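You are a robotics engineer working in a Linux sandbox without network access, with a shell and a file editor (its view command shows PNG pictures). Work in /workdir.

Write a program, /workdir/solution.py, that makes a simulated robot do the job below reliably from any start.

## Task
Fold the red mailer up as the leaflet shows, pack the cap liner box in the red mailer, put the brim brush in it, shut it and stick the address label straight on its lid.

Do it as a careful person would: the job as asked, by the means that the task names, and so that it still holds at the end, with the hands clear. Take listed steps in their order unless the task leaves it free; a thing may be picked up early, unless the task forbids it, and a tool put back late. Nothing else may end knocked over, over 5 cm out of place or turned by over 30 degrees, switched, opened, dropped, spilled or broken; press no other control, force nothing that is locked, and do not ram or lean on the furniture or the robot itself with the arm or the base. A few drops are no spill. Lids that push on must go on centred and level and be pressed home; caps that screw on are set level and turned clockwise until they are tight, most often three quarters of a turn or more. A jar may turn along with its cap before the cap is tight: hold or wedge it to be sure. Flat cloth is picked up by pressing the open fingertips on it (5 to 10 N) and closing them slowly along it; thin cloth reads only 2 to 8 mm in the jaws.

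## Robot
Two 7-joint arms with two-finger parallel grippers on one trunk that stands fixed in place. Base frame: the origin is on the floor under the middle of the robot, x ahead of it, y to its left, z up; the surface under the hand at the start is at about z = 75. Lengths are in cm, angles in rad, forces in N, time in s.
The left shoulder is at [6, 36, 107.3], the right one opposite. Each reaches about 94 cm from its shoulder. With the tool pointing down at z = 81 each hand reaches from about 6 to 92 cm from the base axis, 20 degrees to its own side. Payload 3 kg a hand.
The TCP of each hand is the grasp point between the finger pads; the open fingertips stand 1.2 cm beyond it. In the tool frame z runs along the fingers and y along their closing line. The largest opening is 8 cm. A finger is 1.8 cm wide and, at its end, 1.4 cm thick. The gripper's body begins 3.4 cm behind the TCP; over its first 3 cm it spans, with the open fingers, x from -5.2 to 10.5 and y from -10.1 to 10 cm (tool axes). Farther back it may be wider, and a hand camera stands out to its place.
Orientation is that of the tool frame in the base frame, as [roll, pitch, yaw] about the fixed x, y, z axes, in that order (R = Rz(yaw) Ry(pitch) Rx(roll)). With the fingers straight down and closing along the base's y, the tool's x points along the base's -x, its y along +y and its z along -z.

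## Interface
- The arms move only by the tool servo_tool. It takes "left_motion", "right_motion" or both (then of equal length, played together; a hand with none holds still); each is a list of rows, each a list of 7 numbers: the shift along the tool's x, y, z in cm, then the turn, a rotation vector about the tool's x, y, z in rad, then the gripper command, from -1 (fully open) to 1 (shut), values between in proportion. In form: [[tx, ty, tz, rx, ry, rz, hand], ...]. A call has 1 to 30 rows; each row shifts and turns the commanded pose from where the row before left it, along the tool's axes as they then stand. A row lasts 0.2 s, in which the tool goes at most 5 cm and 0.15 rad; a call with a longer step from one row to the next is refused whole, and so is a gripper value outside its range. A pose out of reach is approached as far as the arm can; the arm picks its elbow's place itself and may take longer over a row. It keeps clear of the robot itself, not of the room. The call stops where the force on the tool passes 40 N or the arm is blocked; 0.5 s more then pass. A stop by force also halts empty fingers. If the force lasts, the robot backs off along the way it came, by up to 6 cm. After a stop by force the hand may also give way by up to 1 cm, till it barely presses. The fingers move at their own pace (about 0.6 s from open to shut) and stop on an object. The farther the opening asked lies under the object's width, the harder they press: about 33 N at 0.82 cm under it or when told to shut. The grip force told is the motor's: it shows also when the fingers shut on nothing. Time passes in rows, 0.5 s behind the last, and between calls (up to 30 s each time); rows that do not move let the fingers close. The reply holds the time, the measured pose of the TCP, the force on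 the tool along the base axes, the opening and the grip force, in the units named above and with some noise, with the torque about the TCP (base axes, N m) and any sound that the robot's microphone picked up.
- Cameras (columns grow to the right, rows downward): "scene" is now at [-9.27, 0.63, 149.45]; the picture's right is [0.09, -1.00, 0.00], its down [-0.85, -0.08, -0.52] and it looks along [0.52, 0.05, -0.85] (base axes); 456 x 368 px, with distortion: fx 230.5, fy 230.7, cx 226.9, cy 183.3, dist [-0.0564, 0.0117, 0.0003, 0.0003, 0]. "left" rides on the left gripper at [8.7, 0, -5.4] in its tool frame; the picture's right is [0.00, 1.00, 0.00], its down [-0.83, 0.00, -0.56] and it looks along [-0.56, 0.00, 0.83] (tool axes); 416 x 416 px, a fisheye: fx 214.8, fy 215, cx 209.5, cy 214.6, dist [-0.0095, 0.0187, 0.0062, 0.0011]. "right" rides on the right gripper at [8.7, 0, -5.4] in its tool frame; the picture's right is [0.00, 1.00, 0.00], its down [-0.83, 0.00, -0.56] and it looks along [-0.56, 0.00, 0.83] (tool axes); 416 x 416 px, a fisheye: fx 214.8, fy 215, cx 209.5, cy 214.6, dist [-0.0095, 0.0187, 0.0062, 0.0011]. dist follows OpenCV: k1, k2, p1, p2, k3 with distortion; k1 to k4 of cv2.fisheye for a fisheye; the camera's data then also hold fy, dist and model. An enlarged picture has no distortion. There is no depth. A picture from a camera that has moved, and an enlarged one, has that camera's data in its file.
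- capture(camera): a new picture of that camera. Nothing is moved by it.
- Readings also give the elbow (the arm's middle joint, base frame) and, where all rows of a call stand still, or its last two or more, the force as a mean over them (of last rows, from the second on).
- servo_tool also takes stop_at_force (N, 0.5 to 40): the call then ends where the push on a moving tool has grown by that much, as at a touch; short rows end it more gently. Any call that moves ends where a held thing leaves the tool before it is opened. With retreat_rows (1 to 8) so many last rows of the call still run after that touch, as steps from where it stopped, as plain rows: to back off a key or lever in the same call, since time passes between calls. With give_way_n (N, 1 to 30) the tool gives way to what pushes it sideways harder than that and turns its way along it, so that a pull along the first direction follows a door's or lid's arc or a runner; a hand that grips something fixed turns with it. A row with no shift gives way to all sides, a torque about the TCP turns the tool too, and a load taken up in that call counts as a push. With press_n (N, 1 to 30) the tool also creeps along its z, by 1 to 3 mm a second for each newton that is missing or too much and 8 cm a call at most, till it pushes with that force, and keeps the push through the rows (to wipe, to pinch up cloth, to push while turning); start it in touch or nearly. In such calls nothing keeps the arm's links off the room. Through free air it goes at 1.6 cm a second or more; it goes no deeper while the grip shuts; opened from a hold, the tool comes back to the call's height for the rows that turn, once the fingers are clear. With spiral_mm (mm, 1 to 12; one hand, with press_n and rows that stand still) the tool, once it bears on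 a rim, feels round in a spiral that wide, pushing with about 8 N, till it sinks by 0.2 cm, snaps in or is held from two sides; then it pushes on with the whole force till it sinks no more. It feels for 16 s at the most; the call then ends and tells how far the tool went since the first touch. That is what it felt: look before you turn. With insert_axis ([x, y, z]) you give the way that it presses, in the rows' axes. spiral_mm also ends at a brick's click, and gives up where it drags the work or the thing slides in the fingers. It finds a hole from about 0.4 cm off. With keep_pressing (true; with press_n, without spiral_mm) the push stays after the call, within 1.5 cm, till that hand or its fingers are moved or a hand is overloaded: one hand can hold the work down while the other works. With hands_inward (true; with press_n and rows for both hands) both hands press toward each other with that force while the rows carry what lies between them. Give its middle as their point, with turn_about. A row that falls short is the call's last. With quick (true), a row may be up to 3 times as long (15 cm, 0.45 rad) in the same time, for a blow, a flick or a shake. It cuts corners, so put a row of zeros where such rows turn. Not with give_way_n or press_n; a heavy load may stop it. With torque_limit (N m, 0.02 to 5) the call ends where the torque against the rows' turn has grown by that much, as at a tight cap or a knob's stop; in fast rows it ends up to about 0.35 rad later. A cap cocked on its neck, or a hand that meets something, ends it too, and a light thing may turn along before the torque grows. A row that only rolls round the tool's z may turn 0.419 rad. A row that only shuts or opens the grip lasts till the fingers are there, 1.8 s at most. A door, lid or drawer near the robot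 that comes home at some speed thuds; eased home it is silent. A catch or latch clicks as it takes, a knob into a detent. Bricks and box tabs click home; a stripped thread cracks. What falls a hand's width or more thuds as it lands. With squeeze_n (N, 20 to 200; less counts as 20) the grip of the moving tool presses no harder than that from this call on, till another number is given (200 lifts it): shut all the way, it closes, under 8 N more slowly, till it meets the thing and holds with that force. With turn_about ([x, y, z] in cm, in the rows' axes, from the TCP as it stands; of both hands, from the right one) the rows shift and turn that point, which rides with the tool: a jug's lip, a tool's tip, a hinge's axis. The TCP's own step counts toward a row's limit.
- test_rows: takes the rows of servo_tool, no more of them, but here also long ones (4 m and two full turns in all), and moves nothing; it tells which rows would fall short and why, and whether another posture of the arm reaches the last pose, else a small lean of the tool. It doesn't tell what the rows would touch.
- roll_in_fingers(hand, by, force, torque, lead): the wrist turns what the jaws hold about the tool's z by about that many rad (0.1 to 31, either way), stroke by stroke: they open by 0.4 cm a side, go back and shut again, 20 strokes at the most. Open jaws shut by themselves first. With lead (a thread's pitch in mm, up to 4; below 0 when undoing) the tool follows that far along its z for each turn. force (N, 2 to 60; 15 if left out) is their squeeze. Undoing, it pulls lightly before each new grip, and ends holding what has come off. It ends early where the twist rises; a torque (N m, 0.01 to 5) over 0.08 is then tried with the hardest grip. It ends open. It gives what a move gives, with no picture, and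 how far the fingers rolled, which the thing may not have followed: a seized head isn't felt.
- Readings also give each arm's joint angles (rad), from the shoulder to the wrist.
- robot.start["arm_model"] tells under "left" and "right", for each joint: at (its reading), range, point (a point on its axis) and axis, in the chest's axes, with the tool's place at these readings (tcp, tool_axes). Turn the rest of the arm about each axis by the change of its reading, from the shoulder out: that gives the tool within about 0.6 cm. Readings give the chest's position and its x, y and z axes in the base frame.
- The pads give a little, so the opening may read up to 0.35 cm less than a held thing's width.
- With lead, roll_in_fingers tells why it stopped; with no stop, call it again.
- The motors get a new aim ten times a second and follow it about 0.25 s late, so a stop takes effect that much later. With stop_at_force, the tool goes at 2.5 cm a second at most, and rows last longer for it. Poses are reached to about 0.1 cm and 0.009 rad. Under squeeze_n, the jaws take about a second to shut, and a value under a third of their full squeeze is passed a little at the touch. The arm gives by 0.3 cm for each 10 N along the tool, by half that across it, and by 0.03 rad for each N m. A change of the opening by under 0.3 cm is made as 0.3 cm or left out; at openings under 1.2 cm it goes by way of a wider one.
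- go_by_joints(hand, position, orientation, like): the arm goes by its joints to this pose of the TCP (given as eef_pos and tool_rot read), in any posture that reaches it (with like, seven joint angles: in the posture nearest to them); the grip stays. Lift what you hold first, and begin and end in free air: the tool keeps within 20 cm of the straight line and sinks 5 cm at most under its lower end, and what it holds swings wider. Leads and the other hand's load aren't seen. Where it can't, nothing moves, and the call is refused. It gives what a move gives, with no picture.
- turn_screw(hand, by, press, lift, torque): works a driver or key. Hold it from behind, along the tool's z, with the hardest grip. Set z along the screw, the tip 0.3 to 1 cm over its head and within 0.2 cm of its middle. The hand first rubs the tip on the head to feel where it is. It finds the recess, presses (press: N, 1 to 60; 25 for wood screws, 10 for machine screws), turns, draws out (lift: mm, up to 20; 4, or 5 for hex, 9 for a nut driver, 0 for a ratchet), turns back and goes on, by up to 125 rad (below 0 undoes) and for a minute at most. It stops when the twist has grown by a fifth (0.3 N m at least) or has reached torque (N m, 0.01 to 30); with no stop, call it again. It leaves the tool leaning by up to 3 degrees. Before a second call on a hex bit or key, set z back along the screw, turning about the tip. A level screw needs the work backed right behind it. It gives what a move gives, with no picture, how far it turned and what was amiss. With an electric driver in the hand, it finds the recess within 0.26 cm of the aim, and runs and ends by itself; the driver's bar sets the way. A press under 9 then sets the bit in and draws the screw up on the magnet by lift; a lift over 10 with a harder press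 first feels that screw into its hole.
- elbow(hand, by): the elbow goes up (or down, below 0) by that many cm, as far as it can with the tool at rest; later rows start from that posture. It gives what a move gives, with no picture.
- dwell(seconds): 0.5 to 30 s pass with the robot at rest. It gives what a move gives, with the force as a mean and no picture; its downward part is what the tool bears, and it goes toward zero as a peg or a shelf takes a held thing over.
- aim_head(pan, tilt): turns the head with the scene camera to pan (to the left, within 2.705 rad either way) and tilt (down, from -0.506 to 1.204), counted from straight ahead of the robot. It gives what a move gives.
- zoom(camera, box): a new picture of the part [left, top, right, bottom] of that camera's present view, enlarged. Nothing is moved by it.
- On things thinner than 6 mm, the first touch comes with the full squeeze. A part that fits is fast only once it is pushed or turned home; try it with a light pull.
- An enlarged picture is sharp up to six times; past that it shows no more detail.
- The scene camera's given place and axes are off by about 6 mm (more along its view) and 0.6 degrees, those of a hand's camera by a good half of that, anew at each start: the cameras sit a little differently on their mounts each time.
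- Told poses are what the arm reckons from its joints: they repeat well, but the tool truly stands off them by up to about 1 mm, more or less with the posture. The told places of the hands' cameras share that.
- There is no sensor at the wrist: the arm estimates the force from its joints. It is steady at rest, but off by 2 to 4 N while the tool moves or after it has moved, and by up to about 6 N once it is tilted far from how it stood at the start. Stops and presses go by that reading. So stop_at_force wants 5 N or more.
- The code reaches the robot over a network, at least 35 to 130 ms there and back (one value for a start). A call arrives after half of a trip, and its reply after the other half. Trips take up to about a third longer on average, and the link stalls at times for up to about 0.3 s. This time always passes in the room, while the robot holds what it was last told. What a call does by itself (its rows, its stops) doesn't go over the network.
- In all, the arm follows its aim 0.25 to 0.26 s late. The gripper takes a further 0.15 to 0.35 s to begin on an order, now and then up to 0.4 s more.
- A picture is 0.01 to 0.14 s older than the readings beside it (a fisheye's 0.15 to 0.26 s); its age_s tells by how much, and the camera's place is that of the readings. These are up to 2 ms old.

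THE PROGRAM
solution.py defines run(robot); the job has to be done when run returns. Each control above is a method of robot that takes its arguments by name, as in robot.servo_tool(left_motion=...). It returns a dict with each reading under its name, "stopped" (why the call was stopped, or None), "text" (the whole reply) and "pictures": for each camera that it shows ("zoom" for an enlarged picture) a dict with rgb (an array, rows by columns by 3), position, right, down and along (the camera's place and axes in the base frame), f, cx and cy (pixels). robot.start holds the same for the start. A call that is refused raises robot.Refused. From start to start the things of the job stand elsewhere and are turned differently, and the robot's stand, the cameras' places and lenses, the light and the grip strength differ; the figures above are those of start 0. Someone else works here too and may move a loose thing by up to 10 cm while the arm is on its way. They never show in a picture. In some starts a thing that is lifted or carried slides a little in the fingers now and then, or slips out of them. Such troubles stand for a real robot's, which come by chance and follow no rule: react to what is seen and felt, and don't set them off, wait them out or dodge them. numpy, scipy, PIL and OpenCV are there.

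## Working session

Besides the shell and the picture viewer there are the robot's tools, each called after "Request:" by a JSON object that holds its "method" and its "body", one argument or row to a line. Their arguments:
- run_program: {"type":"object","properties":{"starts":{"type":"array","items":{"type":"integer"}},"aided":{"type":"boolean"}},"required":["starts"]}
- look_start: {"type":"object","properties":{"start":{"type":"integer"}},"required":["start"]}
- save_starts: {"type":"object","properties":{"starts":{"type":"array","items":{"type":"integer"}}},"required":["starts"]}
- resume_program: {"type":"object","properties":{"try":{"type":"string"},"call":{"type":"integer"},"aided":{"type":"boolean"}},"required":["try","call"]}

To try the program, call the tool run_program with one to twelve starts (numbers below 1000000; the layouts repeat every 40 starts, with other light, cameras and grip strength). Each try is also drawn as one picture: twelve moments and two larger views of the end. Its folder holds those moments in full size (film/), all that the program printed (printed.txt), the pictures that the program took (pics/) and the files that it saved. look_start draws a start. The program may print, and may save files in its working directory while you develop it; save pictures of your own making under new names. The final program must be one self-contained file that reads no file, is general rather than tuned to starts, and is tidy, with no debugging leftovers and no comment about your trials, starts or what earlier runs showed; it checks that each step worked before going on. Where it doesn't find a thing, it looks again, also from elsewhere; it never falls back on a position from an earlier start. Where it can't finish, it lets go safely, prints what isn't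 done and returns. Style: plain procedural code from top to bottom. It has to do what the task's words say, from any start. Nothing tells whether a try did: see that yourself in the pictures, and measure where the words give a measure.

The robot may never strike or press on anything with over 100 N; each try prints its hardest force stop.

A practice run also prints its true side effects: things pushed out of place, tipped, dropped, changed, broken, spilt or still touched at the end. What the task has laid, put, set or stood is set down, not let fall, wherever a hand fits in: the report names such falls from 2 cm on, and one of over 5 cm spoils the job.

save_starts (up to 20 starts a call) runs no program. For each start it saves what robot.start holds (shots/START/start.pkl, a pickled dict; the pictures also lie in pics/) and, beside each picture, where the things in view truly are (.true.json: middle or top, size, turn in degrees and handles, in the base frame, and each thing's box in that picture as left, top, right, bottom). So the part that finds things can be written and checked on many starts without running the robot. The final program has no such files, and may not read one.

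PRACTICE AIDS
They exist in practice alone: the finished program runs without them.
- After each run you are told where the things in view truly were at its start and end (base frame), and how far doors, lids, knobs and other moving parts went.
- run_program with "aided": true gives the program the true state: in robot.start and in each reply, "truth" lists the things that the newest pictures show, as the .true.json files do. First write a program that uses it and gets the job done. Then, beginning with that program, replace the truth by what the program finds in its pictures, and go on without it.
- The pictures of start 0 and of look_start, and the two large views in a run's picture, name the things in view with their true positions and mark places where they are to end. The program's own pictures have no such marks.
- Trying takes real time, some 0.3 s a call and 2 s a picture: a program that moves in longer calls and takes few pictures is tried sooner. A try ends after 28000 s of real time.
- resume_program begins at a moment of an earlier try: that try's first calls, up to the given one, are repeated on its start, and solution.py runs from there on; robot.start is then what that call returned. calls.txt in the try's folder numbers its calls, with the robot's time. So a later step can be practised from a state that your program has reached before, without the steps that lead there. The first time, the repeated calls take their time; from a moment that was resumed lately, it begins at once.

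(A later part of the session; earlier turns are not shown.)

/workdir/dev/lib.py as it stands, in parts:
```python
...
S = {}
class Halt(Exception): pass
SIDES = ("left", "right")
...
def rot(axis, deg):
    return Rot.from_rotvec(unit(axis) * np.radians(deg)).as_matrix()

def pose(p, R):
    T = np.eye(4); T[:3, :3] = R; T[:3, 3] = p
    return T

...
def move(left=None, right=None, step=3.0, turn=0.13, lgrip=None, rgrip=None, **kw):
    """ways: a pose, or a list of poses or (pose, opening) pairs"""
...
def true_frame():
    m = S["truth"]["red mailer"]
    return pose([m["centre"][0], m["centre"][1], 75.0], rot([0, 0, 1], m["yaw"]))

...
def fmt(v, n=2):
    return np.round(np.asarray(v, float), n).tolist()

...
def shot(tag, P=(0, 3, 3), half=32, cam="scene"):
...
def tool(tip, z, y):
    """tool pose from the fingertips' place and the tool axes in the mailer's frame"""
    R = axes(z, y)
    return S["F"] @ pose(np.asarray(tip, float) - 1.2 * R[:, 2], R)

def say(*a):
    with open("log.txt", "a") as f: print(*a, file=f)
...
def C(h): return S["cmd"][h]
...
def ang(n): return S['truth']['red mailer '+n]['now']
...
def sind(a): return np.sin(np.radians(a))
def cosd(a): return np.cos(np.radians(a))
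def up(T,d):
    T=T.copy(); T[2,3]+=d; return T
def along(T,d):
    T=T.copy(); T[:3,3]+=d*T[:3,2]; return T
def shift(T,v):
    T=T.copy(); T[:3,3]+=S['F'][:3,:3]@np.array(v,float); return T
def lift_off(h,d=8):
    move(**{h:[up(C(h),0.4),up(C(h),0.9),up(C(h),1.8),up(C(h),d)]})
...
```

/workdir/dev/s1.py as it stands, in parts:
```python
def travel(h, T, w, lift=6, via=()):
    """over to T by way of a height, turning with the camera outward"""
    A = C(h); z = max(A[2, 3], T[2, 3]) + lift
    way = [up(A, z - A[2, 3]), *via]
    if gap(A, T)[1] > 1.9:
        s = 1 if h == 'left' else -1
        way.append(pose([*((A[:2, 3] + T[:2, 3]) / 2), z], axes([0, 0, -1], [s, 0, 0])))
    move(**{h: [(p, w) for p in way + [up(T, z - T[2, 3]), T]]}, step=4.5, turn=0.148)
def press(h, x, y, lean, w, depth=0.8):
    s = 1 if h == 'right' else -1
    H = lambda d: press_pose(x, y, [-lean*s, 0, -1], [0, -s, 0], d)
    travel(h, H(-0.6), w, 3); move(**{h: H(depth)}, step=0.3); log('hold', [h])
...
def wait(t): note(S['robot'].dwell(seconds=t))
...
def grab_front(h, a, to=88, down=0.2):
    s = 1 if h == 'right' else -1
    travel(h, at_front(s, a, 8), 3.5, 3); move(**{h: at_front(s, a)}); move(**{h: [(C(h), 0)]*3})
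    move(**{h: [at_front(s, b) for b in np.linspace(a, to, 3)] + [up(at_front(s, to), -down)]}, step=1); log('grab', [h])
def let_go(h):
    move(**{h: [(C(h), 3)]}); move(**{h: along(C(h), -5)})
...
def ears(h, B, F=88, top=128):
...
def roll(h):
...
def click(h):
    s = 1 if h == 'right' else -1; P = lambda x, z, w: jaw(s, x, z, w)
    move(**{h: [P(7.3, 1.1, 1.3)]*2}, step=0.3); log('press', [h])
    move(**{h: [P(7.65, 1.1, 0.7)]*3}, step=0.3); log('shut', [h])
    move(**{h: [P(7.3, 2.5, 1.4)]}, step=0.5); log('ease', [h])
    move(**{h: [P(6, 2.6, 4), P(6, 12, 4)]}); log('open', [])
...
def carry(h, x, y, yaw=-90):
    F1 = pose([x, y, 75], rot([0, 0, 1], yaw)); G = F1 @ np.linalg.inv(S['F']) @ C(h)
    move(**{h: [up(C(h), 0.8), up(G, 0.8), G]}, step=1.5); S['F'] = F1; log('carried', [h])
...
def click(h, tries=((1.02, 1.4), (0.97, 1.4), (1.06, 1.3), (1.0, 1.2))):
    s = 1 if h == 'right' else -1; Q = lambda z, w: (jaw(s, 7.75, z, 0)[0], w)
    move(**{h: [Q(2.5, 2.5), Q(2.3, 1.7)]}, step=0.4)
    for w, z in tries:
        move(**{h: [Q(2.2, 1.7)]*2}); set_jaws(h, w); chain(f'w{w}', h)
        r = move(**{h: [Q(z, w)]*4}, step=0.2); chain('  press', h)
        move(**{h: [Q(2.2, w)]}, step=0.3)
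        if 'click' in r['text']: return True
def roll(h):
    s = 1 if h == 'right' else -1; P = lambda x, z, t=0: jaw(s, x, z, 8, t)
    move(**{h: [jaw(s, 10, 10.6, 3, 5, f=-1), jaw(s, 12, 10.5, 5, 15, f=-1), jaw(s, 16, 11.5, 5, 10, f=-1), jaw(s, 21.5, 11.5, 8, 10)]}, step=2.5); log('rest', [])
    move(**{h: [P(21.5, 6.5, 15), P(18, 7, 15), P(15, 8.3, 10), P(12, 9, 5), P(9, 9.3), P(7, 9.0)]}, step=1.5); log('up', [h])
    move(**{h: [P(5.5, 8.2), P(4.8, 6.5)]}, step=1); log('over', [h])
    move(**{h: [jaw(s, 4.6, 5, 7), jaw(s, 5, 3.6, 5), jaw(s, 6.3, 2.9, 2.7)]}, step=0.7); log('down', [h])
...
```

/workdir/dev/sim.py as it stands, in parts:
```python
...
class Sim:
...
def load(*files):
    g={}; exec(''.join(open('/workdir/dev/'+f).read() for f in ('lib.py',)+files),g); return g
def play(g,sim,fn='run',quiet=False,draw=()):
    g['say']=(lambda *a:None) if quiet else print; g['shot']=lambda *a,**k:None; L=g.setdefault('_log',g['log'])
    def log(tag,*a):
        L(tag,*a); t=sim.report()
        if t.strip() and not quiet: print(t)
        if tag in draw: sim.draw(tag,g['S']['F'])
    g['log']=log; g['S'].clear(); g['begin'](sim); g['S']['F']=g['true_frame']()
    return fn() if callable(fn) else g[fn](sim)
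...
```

```bash
cd /workdir/dev; cat >> s1.py <<'EOF'
def at_tuck(s, B, lid, r=3.0):
    d = lambda a: np.array([0, cosd(a), sind(a)]); p = np.array([3.5*s, 4.9, 0.15]) + 6.1*d(B) + (9.46 + r)*d(B + lid)
    return tool(p, -d(B + lid), s*d(B + lid + 90))
def hold_tuck(h, B, lid):
    s = 1 if h == 'right' else -1; T = at_tuck(s, B, lid)
    A = C(h); move(**{h: [(up(A, 5), 7), shift(up(A, 26 + 75 - A[2, 3]), [3*s, 0, 0]), along(T, -6), T]}, step=4, turn=0.148); move(**{h: [(T, 0)]*4}); log('tuck', [h])
def rolled(T, s, a):
    H = S['F'] @ pose([8.3*s, 0, 0], np.eye(3))
    return H @ pose([0, 0, 0], rot([0, 1, 0], s*a)) @ np.linalg.inv(H) @ T
def raise_side(h):
    s = 1 if h == 'right' else -1; o = 'right' if h == 'left' else 'left'
    P = lambda x, z, t=40, w=8: jaw(s, x, z, w, t, -1.5, -1)
    travel(h, P(23, 4)[0], 8, 4); held = C(o).copy()
    move(**{h: [P(23, 1.25)], o: rolled(held, -s, 6.5)}, step=1.2); log('lifted')
    move(**{h: [P(19.9, 1.25)]}, step=1.5); move(**{o: held}, step=1); log('under', [h])
    def Q(a):
        t = np.interp(a, [45, 88], [40, 8]); c = np.interp(a, [12, 45, 70], [1.5, 1.5, 2.2])
        return P(8.32 + 12.75*cosd(a) - c*sind(t), 0.15 + 12.75*sind(a) - c*cosd(t), t, np.interp(a, [45, 88], [8, 4]))
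    move(**{h: [Q(a) for a in np.linspace(12, 44, 5)] + [Q(a) for a in np.linspace(52, 84, 5)]}, step=2); log('raised', [h])
def jaw(s, x, z, w, t=0, y=-1.5, f=1):
    u = np.array([s*cosd(t), 0, -sind(t)])
    return tool(np.array([s*x, y, z]) + f*u*w/2, [-s*sind(t), 0, -cosd(t)], -s*u), w
def drop_tuck(h):
    s = 1 if h == 'right' else -1
    move(**{h: [(C(h), 6)]}); move(**{h: [along(C(h), -5), tool([20*s, -2, 25], [0, 0, -1], [0, -s, 0])]}, step=4)
def first():
    ears('left', ang('back wall'), ang('front wall')); move(left=up(C('left'), 3)); lift_off('right', 3); S['F'] = true_frame()
    B, lid = ang('back wall'), ang('lid'); hold_tuck('right', B, lid); raise_side('left'); roll('left')
    move(right=at_tuck(1, 89.5, lid + 1), step=1); log('pushed'); ok = click('left'); drop_tuck('right')
def second():
    move(left=[jaw(-1, 6, 3, 3.5)]); move(left=[(C('left'), 0)]*3); S['F'] = true_frame(); carry('left', 52, 21); S['F'] = true_frame(); ears('right', 89, 89)
    move(left=[(C('left'), 3.5)]); hold_tuck('left', ang('back wall'), ang('lid')); raise_side('right'); roll('right'); click('right'); drop_tuck('left')
EOF
cat > t1.py <<'EOF'
from sim import *
g=load('s1.py'); globals().update(g)
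if sys.argv[-1]=='2':
    A={'front wall':88.5,'back wall':88.5,'lid':5,'left front ear':90,'left back ear':90,'left outer wall':90,'left wall top':90,'left inner wall':90}
    def go():
        move(left=jaw(-1,6,9,3.5)[0],right=tool([20,-2,25],[0,0,-1],[0,-1,0]),lgrip=3.5); second()
else:
    A={'front wall':82,'back wall':79,'lid':5}
    def go():
        move(left=tool([-16, 5, 24], [0, 0, -1], [0, 1, 0])); press('right', 17.5, 0, 0.36, 7, 0.75); first()
try: play(g,Sim(at=(52,14,-90),hard=0.57,ang=A),go,draw=('ear45','lifted','raised','over','down'))
except Halt: pass
EOF
cat > ts <<'EOF'
python3 ${1:-t1.py} $2 | sed 's/ t=[0-9.]*//; s/ w[0-9.]* @/ @/' | sed -E "s,[RL][+-]p*:(tuck)=[0-9]*,,g" | grep -v '^ *$'
EOF
(./ts t1.py 1 > /tmp/a1 &  ./ts t1.py 2 > /tmp/a2; wait); cat /tmp/a1; echo; cat /tmp/a2
```

```text
[hold] R tip[17.53, 0.0, 0.58] f[-2.8, 0.0, 27.1] @[52.0, 14.0, 75.2] -90 t0 F=82 B=78 lid=5
      R+:Ri=14 R-:Ri=14
[front ear] L tip[-10.15, -2.12, 4.06] f[-30.1, -1.8, 8.8] @[53.5, 12.1, 76.0] -94 t5 F=104 B=78 lid=5 LFe=40 Lo=-10 Ro=3 Rt=1
      L-:F=25 L-:LFe=28 R+:Ri=23 R-:Ri=16
[rel] @[53.7, 12.1, 75.2] -95 t0 F=82 B=78 lid=5 LFe=26 Ri=1
      L-:F=28 L-:LFe=7 R+:Ri=15 R-:Ri=20
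[ear45] L tip[-16.0, 4.81, 4.35] f[-0.0, -0.0, 0.0] @[53.7, 12.2, 75.2] -94 t0 F=82 B=78 lid=5 LFe=26
      R+:Ri=13 R-:Ri=14
[back ear] L tip[-11.57, 2.33, 3.98] f[-0.0, 0.0, -0.0] @[53.6, 12.2, 75.2] -94 t0 F=82 B=78 lid=5 LFe=26
      R+:Ri=12 R-:Ri=14
[rel] @[53.6, 12.2, 75.2] -94 t0 F=82 B=78 lid=5 LFe=26
      R+:Ri=12 R-:Ri=14
[tuck] R tip[3.5, 7.7, 18.48] f[-0.1, -0.0, 0.1] @[53.6, 12.2, 75.2] -94 t0 F=82 B=78 lid=5 LFe=26
      R+:Ri=12  R-:Ri=14  
[lifted] L tip[-19.94, -1.5, 3.82] f[0.0, 0.0, -0.0] w8.0 R tip[5.63, 7.71, 18.89] f[0.1, -0.0, -0.4] @[54.1, 12.0, 76.7] -94 t7 F=82 B=78 lid=4 tuck=-1 LFe=26 Lo=-1 Ro=3 Rt=2 Ri=1
[under] L tip[-16.86, -1.5, 3.82] f[-1.2, -0.1, -0.2] @[54.6, 12.0, 76.6] -94 t3 F=82 B=78 lid=4 tuck=-2 LFe=26 Lo=3 Lt=2 Li=2 Ro=-1
      L+p:Li=1   
[raised] L tip[-7.09, -1.5, 11.09] f[0.0, -0.0, -0.0] @[54.9, 12.0, 76.2] -94 t8 F=82 B=74 lid=3 tuck=-3 LFe=26 Lo=-1 Lt=47 Li=11 Ro=-1
      L+:Li=3 L+p:Li=3     R.body:tuck=40
[rest] @[55.0, 12.0, 76.2] -94 t9 F=82 B=74 lid=3 tuck=-3 LFe=26 Lo=-1 Lt=47 Li=11 Ro=-1
          R.body:tuck=38
[up] L tip[-11.0, -1.5, 9.0] f[-0.0, 0.0, -0.0] @[55.0, 12.0, 76.2] -94 t9 F=82 B=74 lid=3 tuck=-3 LFe=26 Lo=-1 Lt=47 Li=11 Ro=-1
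          R.body:tuck=25
[over] L tip[-8.8, -1.5, 6.5] f[-0.0, -0.0, -0.0] @[55.0, 12.0, 76.2] -94 t9 F=82 B=74 lid=3 tuck=-3 LFe=26 Lo=-1 Lt=47 Li=11 Ro=-1
         R.body:tuck=41
[down] L tip[-7.65, -1.5, 2.9] f[0.0, 0.0, -0.0] @[55.0, 12.0, 76.2] -94 t9 F=82 B=74 lid=3 tuck=-3 LFe=26 Lo=-1 Lt=47 Li=11 Ro=-1
[pushed] L tip[-7.65, -1.5, 2.9] f[-0.0, -0.0, -0.0] w2.7 R tip[3.5, 3.79, 18.65] f[0.1, 0.1, -0.3] @[54.0, 12.1, 76.2] -94 t11 F=82 B=80 lid=5 tuck=-1 LFe=26 Lt=47 Li=11
          R.body:tuck=38
[palm] o-0.03514864470511342 t45.02988209491691 i10.260603991581416 sum55.3 end[18.35, 5.59] tip[-7.75, -1.5, 1.7] f[0.0, -0.0, 0.0] w1.3 g0 F81.81618002299628 B80.06293139517847 z76.1 tl11
[shut] o-0.03902505153488893 t44.9957070092043 i10.24214245321828 sum55.2 end[18.36, 5.59] tip[-7.75, -1.5, 1.7] f[0.0, -0.0, 0.0] w0.02 g0 F81.81604311296368 B79.95197285964005 z76.1 tl11
[press] o-0.29719609706713107 t44.057775495974425 i9.835792882247624 sum53.6 end[18.5, 5.45] tip[-7.75, -1.5, 1.4] f[0.0, 0.0, 0.0] w1.3 g0 F81.81777893919146 B79.89142652210593 z76.2 tl11
[palm] o-0.052411517118663646 t45.353965802315045 i10.400179261544109 sum55.7 end[18.31, 5.62] tip[-7.75, -1.5, 1.8] f[0.0, 0.0, 0.0] w1.3 g0 F81.8161619246957 B79.68178994251961 z76.1 tl11
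[shut] o-0.04798124336116105 t45.30211450982928 i10.375583286412098 sum55.6 end[18.32, 5.61] tip[-7.75, -1.5, 1.8] f[0.0, 0.0, 0.0] w0.02 g0 F81.81611895320388 B79.71822287452454 z76.1 tl11
[press] o-0.5028859781667707 t43.82258581227238 i9.73786873960136 sum53.1 end[18.55, 5.39] tip[-7.75, -1.5, 1.3] f[0.0, 0.0, 0.0] w1.3 g0 F81.81953692276501 B79.88942706286242 z76.2 tl11
[palm] o-0.23464161755308993 t44.547392630223634 i10.052087919734857 sum54.4 end[18.43, 5.51] tip[-7.75, -1.5, 1.55] f[0.0, 0.0, 0.0] w1.3 g0 F81.81769301155133 B79.66381944135551 z76.2 tl11
[shut] o-0.23145876262538617 t44.54868495860961 i10.052491098398857 sum54.4 end[18.43, 5.51] tip[-7.75, -1.5, 1.55] f[0.0, 0.0, 0.0] w0.02 g0 F81.81766861696944 B79.65212470219716 z76.2 tl11
[press] o-0.6852272856187579 t43.57453495838693 i9.631358736130188 sum52.5 end[18.6, 5.33] tip[-7.75, -1.5, 1.21] f[0.0, 0.0, 0.0] w1.3 g0 F81.82091087907177 B79.87444953293486 z76.2 tl11
[palm] o-0.11825233564937308 t45.01364943582104 i10.255349378411676 sum55.2 end[18.36, 5.58] tip[-7.75, -1.5, 1.7] f[0.0, -0.0, 0.0] w1.3 g0 F81.8168873534323 B79.46986693401126 z76.1 tl11
[shut] o-0.11610143938032004 t45.011951851970686 i10.254534875898958 sum55.2 end[18.36, 5.58] tip[-7.75, -1.5, 1.7] f[0.0, -0.0, 0.0] w0.02 g0 F81.8168722860761 B79.46883546251114 z76.1 tl11
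[press] o-0.7263104440739873 t43.61348854988202 i9.649127218092913 sum52.5 end[18.6, 5.33] tip[-7.75, -1.5, 1.21] f[0.0, 0.0, 0.0] w1.3 g0 F81.82124627034895 B79.80108131288642 z76.2 tl11
[open] o0.011925001648077613 t46.67393104095578 i10.98563495021136 sum57.7 end[18.12, 5.75] tip[-7.75, -1.51, 8.99] f[-0.0, -1.0, -0.0] w3.5 g0 F81.81501865211133 B79.26516514238453 z76.1 tl11

[carried] L tip[-8.05, -1.5, 3.0] f[-0.1, -0.0, 0.1] @[52.0, 21.0, 75.2] -90 t0 F=88 B=88 lid=5 LFe=90 LBe=90 Lo=90 Lt=91 Li=90
      L+:Lo=13 L+p:Lo=22 L-:Li=19 L-p:Li=18
  stopped: force
[STOP] L tip[-8.99, -1.44, 3.03] f[-51.2, 3.3, -0.3] w0.96 R tip[10.51, -1.72, 3.51] f[50.9, -3.8, 2.0] @[52.0, 21.8, 75.6] -90 t3 F=91 B=88 lid=5 LFe=90 RFe=110 LBe=90 Lo=89 Lt=90 Li=90 Ro=-1
      L+:Lo=16 L+p:Lo=37 L-:Li=26 L-p:Li=19 R+:RFe=6 R.body:L.body=48 near-2.6(1, 1)
```

```bash
cd /workdir/dev; cat >> s1.py <<'EOF'
def other(h): return 'right' if h == 'left' else 'left'
def park(h, z=20):
    s = 1 if h == 'right' else -1
    move(**{h: [up(C(h), 4), tool([20*s, -6, z], [0, 0, -1], [0, -s, 0])]}, step=4, turn=0.148)
def all_ears():
    for h in SIDES:
        S['F'] = true_frame(); grab_front(other(h), ang('front wall'), 90); S['F'] = true_frame()
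        if h == 'left': carry('right', 52, S['F'][1, 3]); S['F'] = true_frame()
        ears(h, ang('back wall'), 90); park(h); let_go(other(h)); park(other(h))
def wall(h):
    o = other(h); s = 1 if h == 'right' else -1
    S['F'] = true_frame(); B, lid = ang('back wall'), ang('lid'); hold_tuck(o, B, lid)
    if h == 'right': carry(o, 52, 22); S['F'] = true_frame()
    raise_side(h); roll(h)
    if h == 'left': move(right=at_tuck(1, 89.5, lid + 1), step=1); log('pushed')
    ok = click(h); park(h); drop_tuck(o)
def chain(tag, h='left'):
    a, b, c = (ang(f'{h} {n}') for n in ('outer wall', 'wall top', 'inner wall')); r = S['last']; Fi = np.linalg.inv(S['F'])
    p = np.array([8.32, 0.15]) + sum(l*np.array([cosd(t), sind(t)]) for l, t in ((6.11, a), (0.67, a+b), (6.05, a+b+c)))
    say(f"[{tag}] t={r['time']} {fmt([a,b,c],1)} end{fmt(p)} tip{fmt((Fi @ S[h] @ [0,0,1.2,1])[:3])} f{fmt(Fi[:3,:3] @ r[h+'_wrist_force'],0)} w{r[h+'_width']} F{ang('front wall'):.1f} B{ang('back wall'):.1f}")
EOF
cat > t1.py <<'EOF'
from sim import *
g=load('s1.py'); globals().update(g)
g['click']=lambda h: (_ for _ in ()).throw(Halt())
E={f'{h} {e} ear':74 for h in SIDES for e in ('front','back')}
A={'front wall':82,'back wall':76,'lid':5}
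k=sys.argv[-1]
if k=='3': A={**E,'front wall':88.5,'back wall':88.5,'lid':5,'left front ear':90,'left back ear':90,'left outer wall':90,'left wall top':90,'left inner wall':90}
if k=='2': A.update(E)
def go():
    move(left=tool([-20, -6, 20], [0, 0, -1], [0, 1, 0]),right=tool([20,-6,20],[0,0,-1],[0,-1,0]))
    all_ears() if k=='1' else wall('left') if k=='2' else wall('right')
try: play(g,Sim(at=(47.5 if k=='1' else 52,14,-90),hard=0.57,ang=A),go,draw=('ear45','lifted','raised','over','down'))
except Halt: pass
EOF
(./ts t1.py 1 > /tmp/a1 &  ./ts t1.py 2 > /tmp/a2; ./ts t1.py 3 > /tmp/a3; wait); cat /tmp/a1; echo; cat /tmp/a2; echo; cat /tmp/a3
```

```text
[grab] R tip[5.02, -4.91, 4.25] f[-0.3, -0.6, 7.0] @[47.5, 14.0, 75.2] -90 t0 F=90 B=75 lid=5
      R+p:F=34 R-p:F=34
[carried] R tip[5.03, -4.91, 4.24] f[-0.1, -0.6, 6.6] @[52.0, 14.0, 75.2] -90 t0 F=90 B=75 lid=5
      R+p:F=34 R-p:F=36
[front ear] L tip[-9.62, -1.57, 3.39] f[-2.5, 1.2, 1.2] @[52.0, 13.9, 75.2] -90 t0 F=90 B=75 lid=5 LFe=137
      L-:LFe=5 R+:F=5 R+p:F=35 R-:F=5 R-p:F=36
[rel] @[52.0, 14.0, 75.2] -90 t0 F=90 B=75 lid=5 LFe=78
      L-:LFe=3 R+p:F=36 R-p:F=36
[ear45] L tip[-16.04, 5.03, 4.42] f[-2.3, 0.1, 1.2] @[52.0, 14.0, 75.2] -90 t0 F=90 B=82 lid=5 LFe=78 LBe=51
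      L-:LBe=4 R+p:F=35 R-p:F=34 R.body:Rw=0
[back ear] L tip[-11.61, 2.52, 4.14] f[-2.1, -0.3, 1.1] @[52.0, 13.9, 75.2] -90 t0 F=90 B=76 lid=5 LFe=78 LBe=124
      L-:LBe=4 R+p:F=35 R-p:F=34 R.body:Rw=1 near0.4(5, 5)
[rel] @[52.0, 14.0, 75.2] -90 t0 F=90 B=75 lid=5 LFe=78 LBe=71
      L-:LBe=2 R+p:F=34 R-p:F=34 near0.9(5, 5)
[grab] L tip[-5.01, -4.91, 4.25] f[0.9, -0.6, 7.0] @[52.0, 14.0, 75.2] -90 t0 F=90 B=75 lid=5 LFe=78 LBe=71
      L+p:F=33 L-p:F=34 R+p:F=33 R-p:F=33
[front ear] R tip[9.62, -1.57, 3.39] f[2.4, 1.3, 1.5] @[52.0, 14.1, 75.2] -90 t0 F=90 B=75 lid=5 LFe=78 RFe=137 LBe=71
      L+:F=6 L+p:F=37 L-:F=4 L-p:F=35 R+:RFe=5
[rel] @[52.0, 14.0, 75.2] -90 t0 F=90 B=75 lid=5 LFe=78 RFe=78 LBe=71
      L+p:F=35 L-p:F=36 R+:RFe=4
[ear45] R tip[16.04, 5.04, 4.43] f[2.3, 0.1, 1.4] @[52.0, 14.1, 75.2] -90 t0 F=90 B=83 lid=5 LFe=78 RFe=78 LBe=71 RBe=50
      L+p:F=33 L-p:F=34 L.body:Lw=0 R+:RBe=6
[back ear] R tip[11.61, 2.54, 4.15] f[1.9, -0.5, 1.3] @[52.0, 14.1, 75.2] -90 t0 F=90 B=75 lid=5 LFe=78 RFe=78 LBe=71 RBe=123
      L+p:F=34 L-p:F=34 L.body:Lw=1 R+:RBe=4
[rel] @[52.0, 14.1, 75.2] -90 t0 F=90 B=75 lid=5 LFe=78 RFe=78 LBe=71 RBe=71
      L+p:F=34 L-p:F=35 R+:RBe=2

[tuck] R tip[3.5, 8.72, 18.3] f[-0.0, 0.0, 0.0] @[52.0, 14.0, 75.2] -90 t0 F=82 B=75 lid=5 LFe=74 RFe=74 LBe=74 RBe=74
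[lifted] L tip[-19.94, -1.5, 3.82] f[0.0, 0.0, -0.0] w8.0 R tip[5.6, 8.71, 18.71] f[0.0, -0.2, -0.4] @[52.6, 13.8, 76.9] -90 t7 F=82 B=75 lid=4 tuck=-1 LFe=74 RFe=74 LBe=74 RBe=74 Lo=-1 Ro=2 Rt=1 Ri=1
[under] L tip[-16.84, -1.5, 3.82] f[-0.4, -0.2, -0.2] @[53.4, 14.0, 76.6] -90 t3 F=82 B=76 lid=4 tuck=-3 LFe=74 RFe=74 LBe=74 RBe=74 Lo=4 Lt=2 Li=2 Ro=-1
      L+p:Li=1     R.body:tuck=39
[raised] L tip[-7.12, -1.51, 11.11] f[-1.5, -0.4, 0.9] @[54.8, 13.6, 76.0] -90 t8 F=80 B=77 lid=3 tuck=-8 LFe=86 RFe=74 LBe=86 RBe=74 Lo=77 Lt=10 Li=8 Ro=-1
      L+:Li=2 L+p:Li=2     R.body:tuck=40
[rest] @[53.5, 13.9, 76.1] -90 t9 F=81 B=71 lid=3 tuck=-3 LFe=76 RFe=74 LBe=74 RBe=74 Lo=43 Ro=-1
      L+:Li=2 L+p:Li=2     R.body:tuck=39
[up] L tip[-11.06, -1.5, 9.06] f[-2.8, 0.4, 2.3] @[54.1, 13.4, 76.0] -89 t8 F=81 B=75 lid=3 tuck=-6 LFe=91 RFe=74 LBe=93 RBe=74 Lo=90 Lt=33 Li=13 Ro=-1
      L-:Li=5     R.body:tuck=38
[over] L tip[-8.8, -1.49, 6.6] f[-0.4, 0.0, 3.6] @[54.3, 13.6, 76.0] -90 t8 F=81 B=75 lid=3 tuck=-6 LFe=89 RFe=74 LBe=88 RBe=74 Lo=86 Lt=68 Li=35 Ro=-1
      L-:Li=5     R.body:tuck=35
[down] L tip[-7.48, -1.44, 3.24] f[8.0, 2.9, 11.0] @[54.4, 14.1, 75.9] -91 t9 F=81 B=75 lid=1 tuck=-6 LFe=89 RFe=74 LBe=89 RBe=74 Lo=89 Lt=48 Li=107
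      L-:Li=14 L-p:Li=1     R.body:tuck=69
[pushed] L tip[-7.48, -1.61, 3.23] f[7.9, -5.7, 11.0] w2.8 R tip[3.38, 3.87, 18.66] f[-6.0, 3.2, 0.2] @[54.2, 14.1, 76.4] -91 t14 F=82 B=75 lid=19 tuck=-13 LFe=90 RFe=74 LBe=89 RBe=74 Lo=89 Lt=46 Li=110
      L-:Li=14 L-p:Li=1     R.body:tuck=48 near-0.8(5, 1)

[tuck] L tip[-3.5, 4.2, 18.68] f[-0.0, 0.0, -0.0] @[52.0, 14.0, 75.2] -90 t0 F=89 B=89 lid=5 LFe=90 RFe=74 LBe=90 RBe=74 Lo=90 Lt=90 Li=90
[carried] L tip[-3.5, 4.2, 18.67] f[-0.0, 0.1, -0.3] @[52.4, 22.0, 75.2] -90 t1 F=89 B=90 lid=5 tuck=-1 LFe=90 RFe=74 LBe=90 RBe=74 Lo=90 Lt=90 Li=90
[lifted] L tip[-5.65, 3.8, 19.09] f[0.0, -0.0, -0.5] w0.3 R tip[19.94, -1.5, 3.82] f[-0.0, 0.0, -0.0] @[52.5, 22.0, 76.6] -90 t9 F=89 B=87 lid=3 tuck=-1 LFe=90 RFe=74 LBe=90 RBe=74 Lo=90 Lt=90 Li=90 Ro=-1
[under] R tip[16.85, -1.5, 3.82] f[0.4, -0.1, -0.2] @[52.5, 21.9, 76.3] -90 t3 F=89 B=88 lid=4 tuck=-2 LFe=90 RFe=74 LBe=90 RBe=74 Lo=90 Lt=90 Li=90 Ro=4 Rt=3 Ri=2
         R-:Ri=1 R-p:Ri=0
[raised] R tip[7.12, -1.51, 11.12] f[1.5, -0.3, 1.0] @[54.3, 22.1, 76.2] -90 t12 F=87 B=87 lid=2 tuck=-7 LFe=90 RFe=88 LBe=90 RBe=88 Lo=90 Lt=90 Li=90 Ro=79 Rt=9 Ri=7
          L.body:tuck=41 R-:Ri=2 R-p:Ri=2 near0.5(5, 5)
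[rest] @[52.6, 22.0, 76.6] -90 t6 F=87 B=87 lid=3 tuck=-2 LFe=90 RFe=82 LBe=90 RBe=82 Lo=90 Lt=90 Li=90 Ro=42
          L.body:tuck=32 R-:Ri=2 R-p:Ri=1 near0.9(5, 5)
[up] R tip[11.06, -1.5, 9.06] f[3.1, -0.1, 1.9] @[53.8, 22.3, 76.2] -90 t11 F=87 B=87 lid=1 tuck=-5 LFe=90 RFe=90 LBe=90 RBe=90 Lo=90 Lt=90 Li=90 Ro=90 Rt=41 Ri=13
          L.body:tuck=30 R+:Ri=5 R.body:Ri=1
[over] R tip[8.82, -1.49, 6.62] f[1.0, 0.4, 3.9] @[53.9, 22.1, 76.2] -90 t11 F=88 B=87 lid=1 tuck=-5 LFe=90 RFe=90 LBe=90 RBe=90 Lo=90 Lt=90 Li=90 Ro=90 Rt=86 Ri=14
          L.body:tuck=1 R+:Ri=4 near1.4(5, 4)
[down] R tip[7.6, -1.49, 2.96] f[-2.3, 0.5, 2.1] @[53.7, 21.8, 76.2] -90 t12 F=88 B=87 lid=-1 tuck=-4 LFe=90 RFe=90 LBe=90 RBe=90 Lo=90 Lt=90 Li=90 Ro=89 Rt=90 Ri=70
          L.body:tuck=28 R+:Ri=5
```

```bash
cd /workdir/dev; cat > e11.py <<'EOF'
def main():
    S['F']=true_frame(); park('left'); let_go('right'); park('right'); h='right'
    S['F'] = true_frame(); grab_front(other(h), ang('front wall'), 90); S['F'] = true_frame()
    ears(h, ang('back wall'), 90); park(h); let_go(other(h)); park(other(h)); shot('ears')
    wall('left'); shot('one'); wall('right'); shot('two')
EOF
./mk s1.py e11.py
```

```text
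(no output)
```

Request:
{"method": "resume_program", "body": {
  "try": "039_start12",
  "call": 65,
  "aided": true
}}

```text
start 12: the program ran to its end; ended at 325 s after 44 calls; force stops 1, the hardest at 42 N; side effects: parcel board was pushed out of place; cap box was pushed out of place; parcel flap is still touched; parcel left side is still touched; parcel left inner is still touched; parcel left roll is still touched; picture: runs/047_start12/film.png
truly, at the start (base frame, cm): red mailer middle [54.5, 14.4, 75.1], turned -91.0 degrees; cap liner box middle [55.7, -20.3, 76.6], turned -74.0 degrees; red mailer inside top [54.9, 14.4, 75.3], turned -91.0 degrees; brim brush middle [48.5, -22.3, 76.7], turned -74.0 degrees; address label middle [66.3, -17.4, 83.3], turned -74.0 degrees; label feeder middle [70.2, -16.3, 79.5], turned -74.0 degrees; parcel board middle [61.0, -18.8, 75.4], turned -74.0 degrees; red mailer left front ear middle [46.9, 24.7, 75.1], turned to -0.0 degrees (shut 90.0, open 0.0); red mailer front wall middle [46.6, 14.6, 75.1], turned to 0.0 degrees (shut 90.0, open 0.0); cap brush middle [70.9, -42.8, 76.6], turned -62.0 degrees; red mailer left outer wall middle [54.8, 25.8, 75.1], turned to -0.0 degrees (shut 90.0, open 0.0); red mailer left wall top middle [54.8, 29.2, 75.1], turned to -0.0 degrees (shut 90.0, open 0.0); red mailer left inner wall middle [54.9, 32.5, 75.1], turned to -0.0 degrees (shut 90.0, open 0.0); red mailer left back ear middle [62.5, 24.4, 75.1], turned to 0.0 degrees (shut 90.0, open 0.0); red mailer right front ear middle [46.5, 4.4, 75.1], turned to -0.0 degrees (shut 90.0, open 0.0); red mailer back wall middle [62.5, 14.2, 75.1], turned to -0.0 degrees (shut 90.0, open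 0.0)
truly, at the end (base frame, cm): red mailer middle [49.6, 13.8, 75.2], turned -91.0 degrees; red mailer inside top [50.0, 13.8, 75.4], turned -91.0 degrees; address label middle [72.2, -17.6, 83.3], turned -78.0 degrees; red mailer left inner wall middle [49.7, 21.2, 78.7], turned to 116.3 degrees (shut 90.0, open 0.0); red mailer left outer wall middle [49.7, 22.1, 78.2], turned to 90.0 degrees (shut 90.0, open 0.0); red mailer left back ear middle [53.4, 21.8, 78.6], turned to 89.5 degrees (shut 90.0, open 0.0); red mailer left wall top middle [49.7, 21.8, 81.5], turned to 57.5 degrees (shut 90.0, open 0.0); red mailer tuck flap middle [55.7, 13.8, 93.2], turned to 3.9 degrees (shut 90.0, open 0.0); red mailer left front ear middle [46.2, 21.8, 78.5], turned to 89.5 degrees (shut 90.0, open 0.0); red mailer back wall middle [55.4, 13.7, 78.1], turned to 72.5 degrees (shut 90.0, open 0.0); red mailer left lid wing middle [56.3, 23.2, 85.7], turned to 0.2 degrees (shut 90.0, open 0.0); red mailer lid middle [56.1, 13.8, 85.8], turned to 19.6 degrees (shut 90.0, open 0.0); red mailer front wall middle [44.0, 13.9, 78.1], turned to 76.4 degrees (shut 90.0, open 0.0); red mailer right lid wing middle [56.0, 4.3, 85.8], turned to 0.1 degrees (shut 90.0, open 0.0); red mailer right back ear middle [53.3, 5.1, 78.7], turned to 72.9 degrees (shut 90.0, open 0.0); red mailer right front ear middle [45.9, 5.3, 78.6], turned to 76.1 degrees (shut 90.0, open 0.0)
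truly, parts that move: red mailer left front ear turns from 90 (shut) to 0 (open) degrees: -0 at the start, -1.1 to 133.2 on the way, 89.5 at the end; red mailer front wall turns from 90 (shut) to 0 (open) degrees: 0 at the start, 0 to 90.8 on the way, 76.4 at the end; red mailer left outer wall turns from 90 (shut) to 0 (open) degrees: -0 at the start, -0 to 94.5 on the way, 90 at the end; red mailer left wall top turns from 90 (shut) to 0 (open) degrees: -0 at the start, -0 to 70.7 on the way, 57.5 at the end; red mailer left inner wall turns from 90 (shut) to 0 (open) degrees: -0 at the start, -0 to 121.6 on the way, 116.3 at the end; red mailer left back ear turns from 90 (shut) to 0 (open) degrees: 0 at the start, -1.1 to 127.3 on the way, 89.5 at the end; red mailer right front ear turns from 90 (shut) to 0 (open) degrees: -0 at the start, -1.1 to 135.9 on the way, 76.1 at the end; red mailer back wall turns from 90 (shut) to 0 (open) degrees: -0 at the start, -0 to 137.2 on the way, 72.5 at the end
```

```bash
/workdir/last | sed -E 's/ (RFe|RBe|LFe|LBe)=-?1\b//g'
```

```text
/workdir/runs/047_start12
  drift right [0.11, 0.01, -0.14] 0.006 f1 t=237.5
[grab] t=243.8 L tip[-5.04, -4.85, 4.11] f[0.6, -0.8, 5.7] w0.3 @[52.0, 13.7, 75.2] -90.0 t0 F=90 B=72 lid=6 LFe=75 LBe=72 Ro=1
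[front ear] t=251.4 R tip[9.6, -1.59, 3.4] f[1.9, 1.4, -1.2] w3.98 @[52.0, 13.8, 75.1] -90.0 t0 F=90 B=72 LFe=75 RFe=136 LBe=72 Ro=1
[rel] t=256.7 @[52.0, 13.7, 75.2] -90.0 t0 F=90 B=72 LFe=75 RFe=76 LBe=72 Ro=1
  drift right [-0.04, 0.08, 0.62] 0.047 f13 t=259.5
  drift right [0.08, -0.2, -0.37] 0.041 f4 t=262.5
[ear45] t=262.5 R tip[16.16, 5.27, 4.03] f[4.0, -0.4, -1.2] w7.98 @[52.0, 13.9, 75.2] -89.0 t1 F=91 B=73 LFe=75 RFe=76 LBe=72 RBe=45 Lo=0 Ro=1
[back ear] t=264.3 R tip[11.51, 2.69, 4.29] f[2.0, 0.4, 0.6] w7.96 @[52.0, 13.8, 75.1] -90.0 t0 F=90 B=77 LFe=75 RFe=76 LBe=72 RBe=130 Lo=0 Ro=1
[rel] t=269.8 @[52.0, 13.8, 75.2] -90.0 t0 F=90 B=72 LFe=75 RFe=76 LBe=72 RBe=73 Lo=0 Ro=1
  drift left [0.05, -0.13, -0.11] 0.006 f1 t=276.1
   shot ears: @[51.9, 13.8, 75.1] -90.0 t0 LFe=75 RFe=76 LBe=72 RBe=73 Lo=0
[tuck] t=283.4 R tip[3.48, 9.28, 18.26] f[0.5, 0.2, -0.8] w0.3 @[51.9, 13.8, 75.2] -90.0 t0 F=83 B=73 lid=6 LFe=75 RFe=76 LBe=72 RBe=73
[lifted] t=289.3 L tip[-20.07, -1.5, 3.82] f[2.3, 0.2, 0.5] w8.0 R tip[5.54, 9.25, 18.67] f[0.2, 0.7, -2.1] w0.3 @[51.8, 13.7, 76.1] -90.0 t6 B=73 lid=5 LFe=75 LBe=72 RBe=73 Lo=0
  drift left [-0.13, 0.15, 0.03] 0.005 f1 t=290.4
[under] t=291.6 L tip[-16.97, -1.57, 3.87] f[-0.6, -0.3, -0.4] w8.0 @[51.8, 13.8, 75.2] -90.0 t0 B=73 lid=5 LFe=75 LBe=72 RBe=73 Lo=7 Lt=4 Li=4
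[raised] t=294.2 L tip[-7.1, -1.42, 11.05] f[0.6, 0.6, 0.0] w4.37 @[51.8, 13.8, 75.2] -90.0 t0 F=78 B=72 lid=5 tuck=0 LFe=86 LBe=86 Lo=80 Lt=8 Li=7
[rest] t=296.8 @[51.6, 14.2, 75.3] -90.0 t1 B=72 lid=5 tuck=1 LFe=75 LBe=72 RBe=73 Lo=36 Lt=1 Li=1
[up] t=300.9 L tip[-11.02, -1.48, 9.01] f[-1.8, 0.4, 0.2] w7.94 @[51.7, 13.4, 75.2] -89.0 t1 F=76 B=72 lid=5 tuck=1 LFe=107 LBe=104 Lo=94 Lt=22 Li=15
[over] t=302.3 L tip[-8.7, -1.42, 6.63] f[-1.1, 0.0, 2.4] w7.98 @[51.7, 13.4, 75.2] -89.0 t1 F=76 B=72 lid=6 tuck=1 LFe=109 LBe=105 Lo=94 Lt=67 Li=20
[down] t=304.5 L tip[-7.57, -1.37, 2.96] f[2.0, 1.4, 1.8] w2.71 @[51.7, 14.1, 75.2] -91.0 t0 F=75 B=72 lid=6 tuck=1 LFe=89 LBe=89 Lo=89 Lt=71 Li=85
[pushed] t=307.0 L tip[-7.58, -1.41, 2.87] f[2.9, -0.5, 0.9] w2.71 R tip[3.43, 3.66, 18.81] f[0.7, 2.9, -1.9] w0.3 @[50.2, 14.1, 75.4] -90.0 t1 F=75 B=73 lid=20 tuck=2 LFe=89 LBe=89 Lo=89 Lt=65 Li=92
[palm] t=309.8 [89.6, 60.5, 110.7] end[6.81, 0.62] tip[-7.73, -1.33, 2.13] f[-1.0, -3.0, 11.0] w1.56 F75.3 B73.2
[shut] t=311.7 [90.3, 56.8, 121.3] end[7.56, 0.58] tip[-7.78, -1.36, 2.11] f[-1.0, -1.0, 10.0] w0.99 F75.5 B72.8
  drift left [0.1, -0.06, 0.53] 0.013 f4 t=313.6
[press] t=315.8 [90.1, 54.7, 117.5] end[6.95, 0.65] tip[-7.65, -1.27, 2.13] f[1.0, -4.0, 31.0] w1.47 F75.7 B72.7
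[palm] t=318.4 [90.0, 55.5, 116.8] end[6.96, 0.64] tip[-7.66, -1.39, 2.14] f[1.0, -4.0, 21.0] w1.47 F75.9 B72.7
[shut] t=320.4 [90.4, 57.9, 121.6] end[7.7, 0.56] tip[-7.81, -1.37, 2.11] f[-3.0, -5.0, 24.0] w0.9 F76.0 B72.6
  drift left [0.08, 0.03, 0.44] 0.016 f4 t=322.7
  stopped: stopped in row 8 (left hand): the force on the tool passed its limit at 42 
[STOP] t=324.9 L tip[-7.73, -1.29, 2.12] f[1.0, -0.6, 1.4] w1.38 R tip[3.47, 3.73, 18.59] f[2.3, 1.3, -2.0] w0.3 @[49.6, 13.7, 75.2] -91.0 t0 F=76 B=72 lid=19 tuck=4 LFe=90 LBe=90 Lo=90 Lt=58 Li=116
109 324.9 s servo_tool
06:20:07
```

```bash
cd /workdir/dev; cat >> s1.py <<'EOF'
def finger(s, tip, t, az, w, out=0):
    """the inner finger's end at tip; tool leaning out to side s by t, turned toward the front by az, camera on the low side"""
    d = np.array([s*cosd(az), -sind(az), 0]); across = np.array([s*sind(az), cosd(az), 0]); R = rot([0, 1, 0], s*out)
    return tool(tip + R @ across*(w/2 + 0.7), R @ (-d*sind(t) - [0, 0, cosd(t)]), R @ [d[1], -d[0], 0]), w
def ears(h, B, F=88, top=130):
    s = 1 if h == 'right' else -1
    def at(a, e, r, z, W):   # e=+1 back ear, -1 front ear
        g = np.interp(a, [0, 90], [1.1, 1.15])
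        return rot([1, 0, 0], e*(W - 90)) @ [s*(8 + r*cosd(a) + g*sind(a)), e*(g*cosd(a) - r*sind(a)), z] + [0, e*4.9, 0.15]
    A = np.linspace(-12, top, 11); I = lambda a, v: np.interp(a, [-12, 5, 20, 35, 50, 70, 100, 130], v)
    way = [finger(s, at(a, -1, 3.3, 3.2, F), 5, 90, 8, 10) for a in A]
    travel(h, shift(way[0][0], [2*s, 0, 0]), 8, 4)
    move(**{h: way}, step=1.5); log('front ear', [h]); wait(3)
    move(**{h: [way[-2], way[-3], way[-4], shift(way[-5][0], [3*s, 0, 1])]}, step=1.5); log('rel', [])
    way = [finger(s, at(a, 1, I(a, [3.8, 3.8, 3.8, 3.7, 3.5, 3.3, 3.3, 3.3]), I(a, [4, 4, 4, 4, 3.9, 3.7, 3.4, 3.2]), B), I(a, [40, 39, 36, 33, 29, 25, 22, 20]), I(a, [33, 50, 62, 75, 85, 90, 90, 90]), 8, I(a, [0, 0, 0, 0, 0, 5, 10, 10])) for a in A]
    move(**{h: [(shift(way[0][0], [3.5*s, -5, 1.5]), 8), shift(way[0][0], [3.5*s, 0, 0.5])]}, step=3); log('ear0', [h])
    move(**{h: way[:5]}, step=1.5); log('ear45', [h])
    move(**{h: way[5:]}, step=1.5); log('back ear', [h]); wait(3)
    move(**{h: [way[-2], way[-3], way[-4], shift(way[-5][0], [4*s, -1, 1])]}, step=1.5); log('rel', [])
def second():
    S['F'] = true_frame(); move(left=[jaw(-1, 6, 2.6, 3.5)]); move(left=[jaw(-1, 7.5, 2.6, 0)]*4); carry('left', 52, 23); move(left=up(C('left'), -0.2))
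    S['F'] = true_frame(); ears('right', 88.5, 88.5); park('right')
    move(left=[(C('left'), 3.5)]); hold_tuck('left', ang('back wall'), ang('lid')); raise_side('right'); roll('right'); click('right'); park('right'); drop_tuck('left')
EOF
cat > t1.py <<'EOF'
from sim import *
g=load('s1.py'); globals().update(g)
g['raise_side']=lambda h: (_ for _ in ()).throw(Halt())
A={'front wall':88.5,'back wall':88.5,'lid':5,'left front ear':90,'left back ear':90,'left outer wall':90,'left wall top':90,'left inner wall':90}
def go():
    move(left=jaw(-1,6,9,3.5)[0],right=tool([20,-2,25],[0,0,-1],[0,-1,0]),lgrip=3.5); second()
sim=Sim(at=(52,14,-90),hard=0.57,ang=A)
try: play(g,sim,go,draw=('front ear','ear0','ear45','back ear','tuck'))
except Halt: pass
EOF
./ts
```

```text
[carried] L tip[-7.5, -1.5, 2.61] f[-0.1, -0.0, 0.2] @[52.0, 22.5, 75.2] -90 t0 F=88 B=88 lid=5 LFe=90 LBe=90 Lo=90 Lt=90 Li=90
      L+:Lo=17 L+p:Lo=19 L-:Li=23 L-p:Li=16
[front ear] R tip[11.44, -1.7, 2.66] f[2.5, 0.9, 1.0] @[52.0, 22.6, 75.2] -90 t0 F=87 B=89 lid=5 LFe=90 RFe=132 LBe=90 Lo=90 Lt=90 Li=90
      L+:Lo=22 L+p:Lo=23 L-:Li=18 L-p:Li=19 R+:RFe=5 near0.2(1, 1)
[rel] @[52.0, 22.5, 75.2] -90 t0 F=87 B=89 lid=5 LFe=90 RFe=75 LBe=90 Lo=90 Lt=90 Li=90
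      L+:Lo=15 L+p:Lo=22 L-:Li=22 L-p:Li=15 R+:RFe=3 near1.0(1, 1)
[ear0] R tip[17.55, 10.81, 4.6] f[-0.0, 0.0, -0.0] @[52.0, 22.5, 75.2] -90 t0 F=87 B=89 lid=5 LFe=90 RFe=75 LBe=90 Lo=90 Lt=90 Li=90
      L+:Lo=14 L+p:Lo=19 L-:Li=18 L-p:Li=15
[ear45] R tip[16.02, 3.98, 4.14] f[2.3, 0.1, 0.3] @[52.0, 22.5, 75.2] -90 t0 F=87 B=91 lid=5 LFe=90 RFe=75 LBe=90 RBe=52 Lo=90 Lt=90 Li=90
      L+:Lo=15 L+p:Lo=24 L-:Li=21 L-p:Li=15 R+:RBe=3
[back ear] R tip[11.44, 1.7, 2.64] f[2.8, -0.5, 0.6] @[52.0, 22.5, 75.2] -90 t0 F=87 B=90 lid=5 LFe=90 RFe=75 LBe=90 RBe=126 Lo=90 Lt=90 Li=90
      L+:Lo=15 L+p:Lo=24 L-:Li=22 L-p:Li=15 R+:RBe=3 R.box:Rw=0 near0.2(1, 1)
[rel] @[52.0, 22.5, 75.2] -90 t0 F=87 B=87 lid=5 LFe=90 RFe=75 LBe=90 RBe=72 Lo=90 Lt=90 Li=90
      L+:Lo=19 L+p:Lo=22 L-:Li=19 L-p:Li=15 R+:RBe=3 near1.0(1, 1)
[tuck] L tip[-3.5, 4.2, 18.68] f[0.0, 0.0, -0.1] @[52.0, 22.5, 75.2] -90 t0 F=89 B=89 lid=5 LFe=90 RFe=75 LBe=90 RBe=72 Lo=90 Lt=90 Li=90
      L+:Lo=14  L+p:Lo=21  L-:Li=18 L-p:Li=15 
```

```bash
cd /workdir/dev; cat > e11.py <<'EOF'
def main():
    S['F']=true_frame()
    move(right=[(shift(C('right'),[0,2.5,0]),8), shift(C('right'),[0,2.5,6]), tool([22,-4,24],[0,0,-1],[0,-1,0])], step=3); log('free')
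    second(); shot('two')
EOF
./mk s1.py e11.py
```

```text
(no output)
```

Request:
{"method": "resume_program", "body": {
  "try": "043_start12",
  "call": 113,
  "aided": true
}}

```text
start 12: the program ran to its end; ended at 415 s after 50 calls; force stops 1, the hardest at 40 N; side effects: cap box was pushed out of place; picture: runs/048_start12/film.png
truly, at the start (base frame, cm): red mailer middle [54.5, 14.4, 75.1], turned -91.0 degrees; cap liner box middle [55.7, -20.3, 76.6], turned -74.0 degrees; red mailer inside top [54.9, 14.4, 75.3], turned -91.0 degrees; brim brush middle [48.5, -22.3, 76.7], turned -74.0 degrees; address label middle [66.3, -17.4, 83.3], turned -74.0 degrees; label feeder middle [70.2, -16.3, 79.5], turned -74.0 degrees; parcel board middle [61.0, -18.8, 75.4], turned -74.0 degrees; red mailer left front ear middle [46.9, 24.7, 75.1], turned to -0.0 degrees (shut 90.0, open 0.0); red mailer front wall middle [46.6, 14.6, 75.1], turned to 0.0 degrees (shut 90.0, open 0.0); cap brush middle [70.9, -42.8, 76.6], turned -62.0 degrees; red mailer left outer wall middle [54.8, 25.8, 75.1], turned to -0.0 degrees (shut 90.0, open 0.0); red mailer left wall top middle [54.8, 29.2, 75.1], turned to -0.0 degrees (shut 90.0, open 0.0); red mailer left inner wall middle [54.9, 32.5, 75.1], turned to -0.0 degrees (shut 90.0, open 0.0); red mailer left back ear middle [62.5, 24.4, 75.1], turned to 0.0 degrees (shut 90.0, open 0.0); red mailer right front ear middle [46.5, 4.4, 75.1], turned to -0.0 degrees (shut 90.0, open 0.0); red mailer back wall middle [62.5, 14.2, 75.1], turned to -0.0 degrees (shut 90.0, open 0.0)
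truly, at the end (base frame, cm): red mailer middle [51.6, 22.6, 75.1], turned -90.0 degrees; cap liner box middle [55.7, -20.3, 76.6], turned -74.0 degrees; red mailer inside top [52.0, 22.6, 75.3], turned -90.0 degrees; address label middle [66.3, -17.4, 83.3], turned -74.0 degrees; red mailer right front ear middle [48.7, 14.1, 78.1], turned to 76.1 degrees (shut 90.0, open 0.0); red mailer right lid wing middle [56.3, 13.2, 86.0], turned to -0.5 degrees (shut 90.0, open 0.0); red mailer right back ear middle [54.5, 14.0, 78.1], turned to 71.8 degrees (shut 90.0, open 0.0); red mailer right outer wall middle [51.6, 11.3, 75.6], turned to 7.5 degrees (shut 90.0, open 0.0); red mailer lid middle [56.2, 22.6, 86.0], turned to 5.5 degrees (shut 90.0, open 0.0); red mailer right wall top middle [51.6, 8.0, 76.1], turned to 23.4 degrees (shut 90.0, open 0.0); red mailer front wall middle [46.6, 22.6, 78.2], turned to 88.7 degrees (shut 90.0, open 0.0); red mailer right inner wall middle [51.6, 5.1, 77.8], turned to -1.0 degrees (shut 90.0, open 0.0); red mailer back wall middle [56.6, 22.6, 78.2], turned to 89.0 degrees (shut 90.0, open 0.0); red mailer tuck flap middle [55.6, 22.6, 93.4], turned to 0.8 degrees (shut 90.0, open 0.0); red mailer left wall top middle [51.6, 30.7, 81.3], turned to 88.0 degrees (shut 90.0, open 0.0); red mailer left inner wall middle [51.6, 30.3, 78.3], turned to 91.3 degrees (shut 90.0, open 0.0)
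truly, parts that move: red mailer left front ear turns from 90 (shut) to 0 (open) degrees: -0 at the start, -0 to 89.5 on the way, 89.4 at the end; red mailer front wall turns from 90 (shut) to 0 (open) degrees: 0 at the start, 0 to 90.6 on the way, 88.7 at the end; red mailer left outer wall turns from 90 (shut) to 0 (open) degrees: -0 at the start, -0 to 90.1 on the way, 89.5 at the end; red mailer left wall top turns from 90 (shut) to 0 (open) degrees: -0 at the start, -0 to 90.3 on the way, 88 at the end; red mailer left inner wall turns from 90 (shut) to 0 (open) degrees: -0 at the start, -0 to 111.2 on the way, 91.3 at the end; red mailer left back ear turns from 90 (shut) to 0 (open) degrees: 0 at the start, 0 to 89.5 on the way, 89.4 at the end; red mailer right front ear turns from 90 (shut) to 0 (open) degrees: -0 at the start, -1.1 to 134.8 on the way, 76.1 at the end; red mailer back wall turns from 90 (shut) to 0 (open) degrees: -0 at the start, -0 to 89.7 on the way, 89 at the end
```

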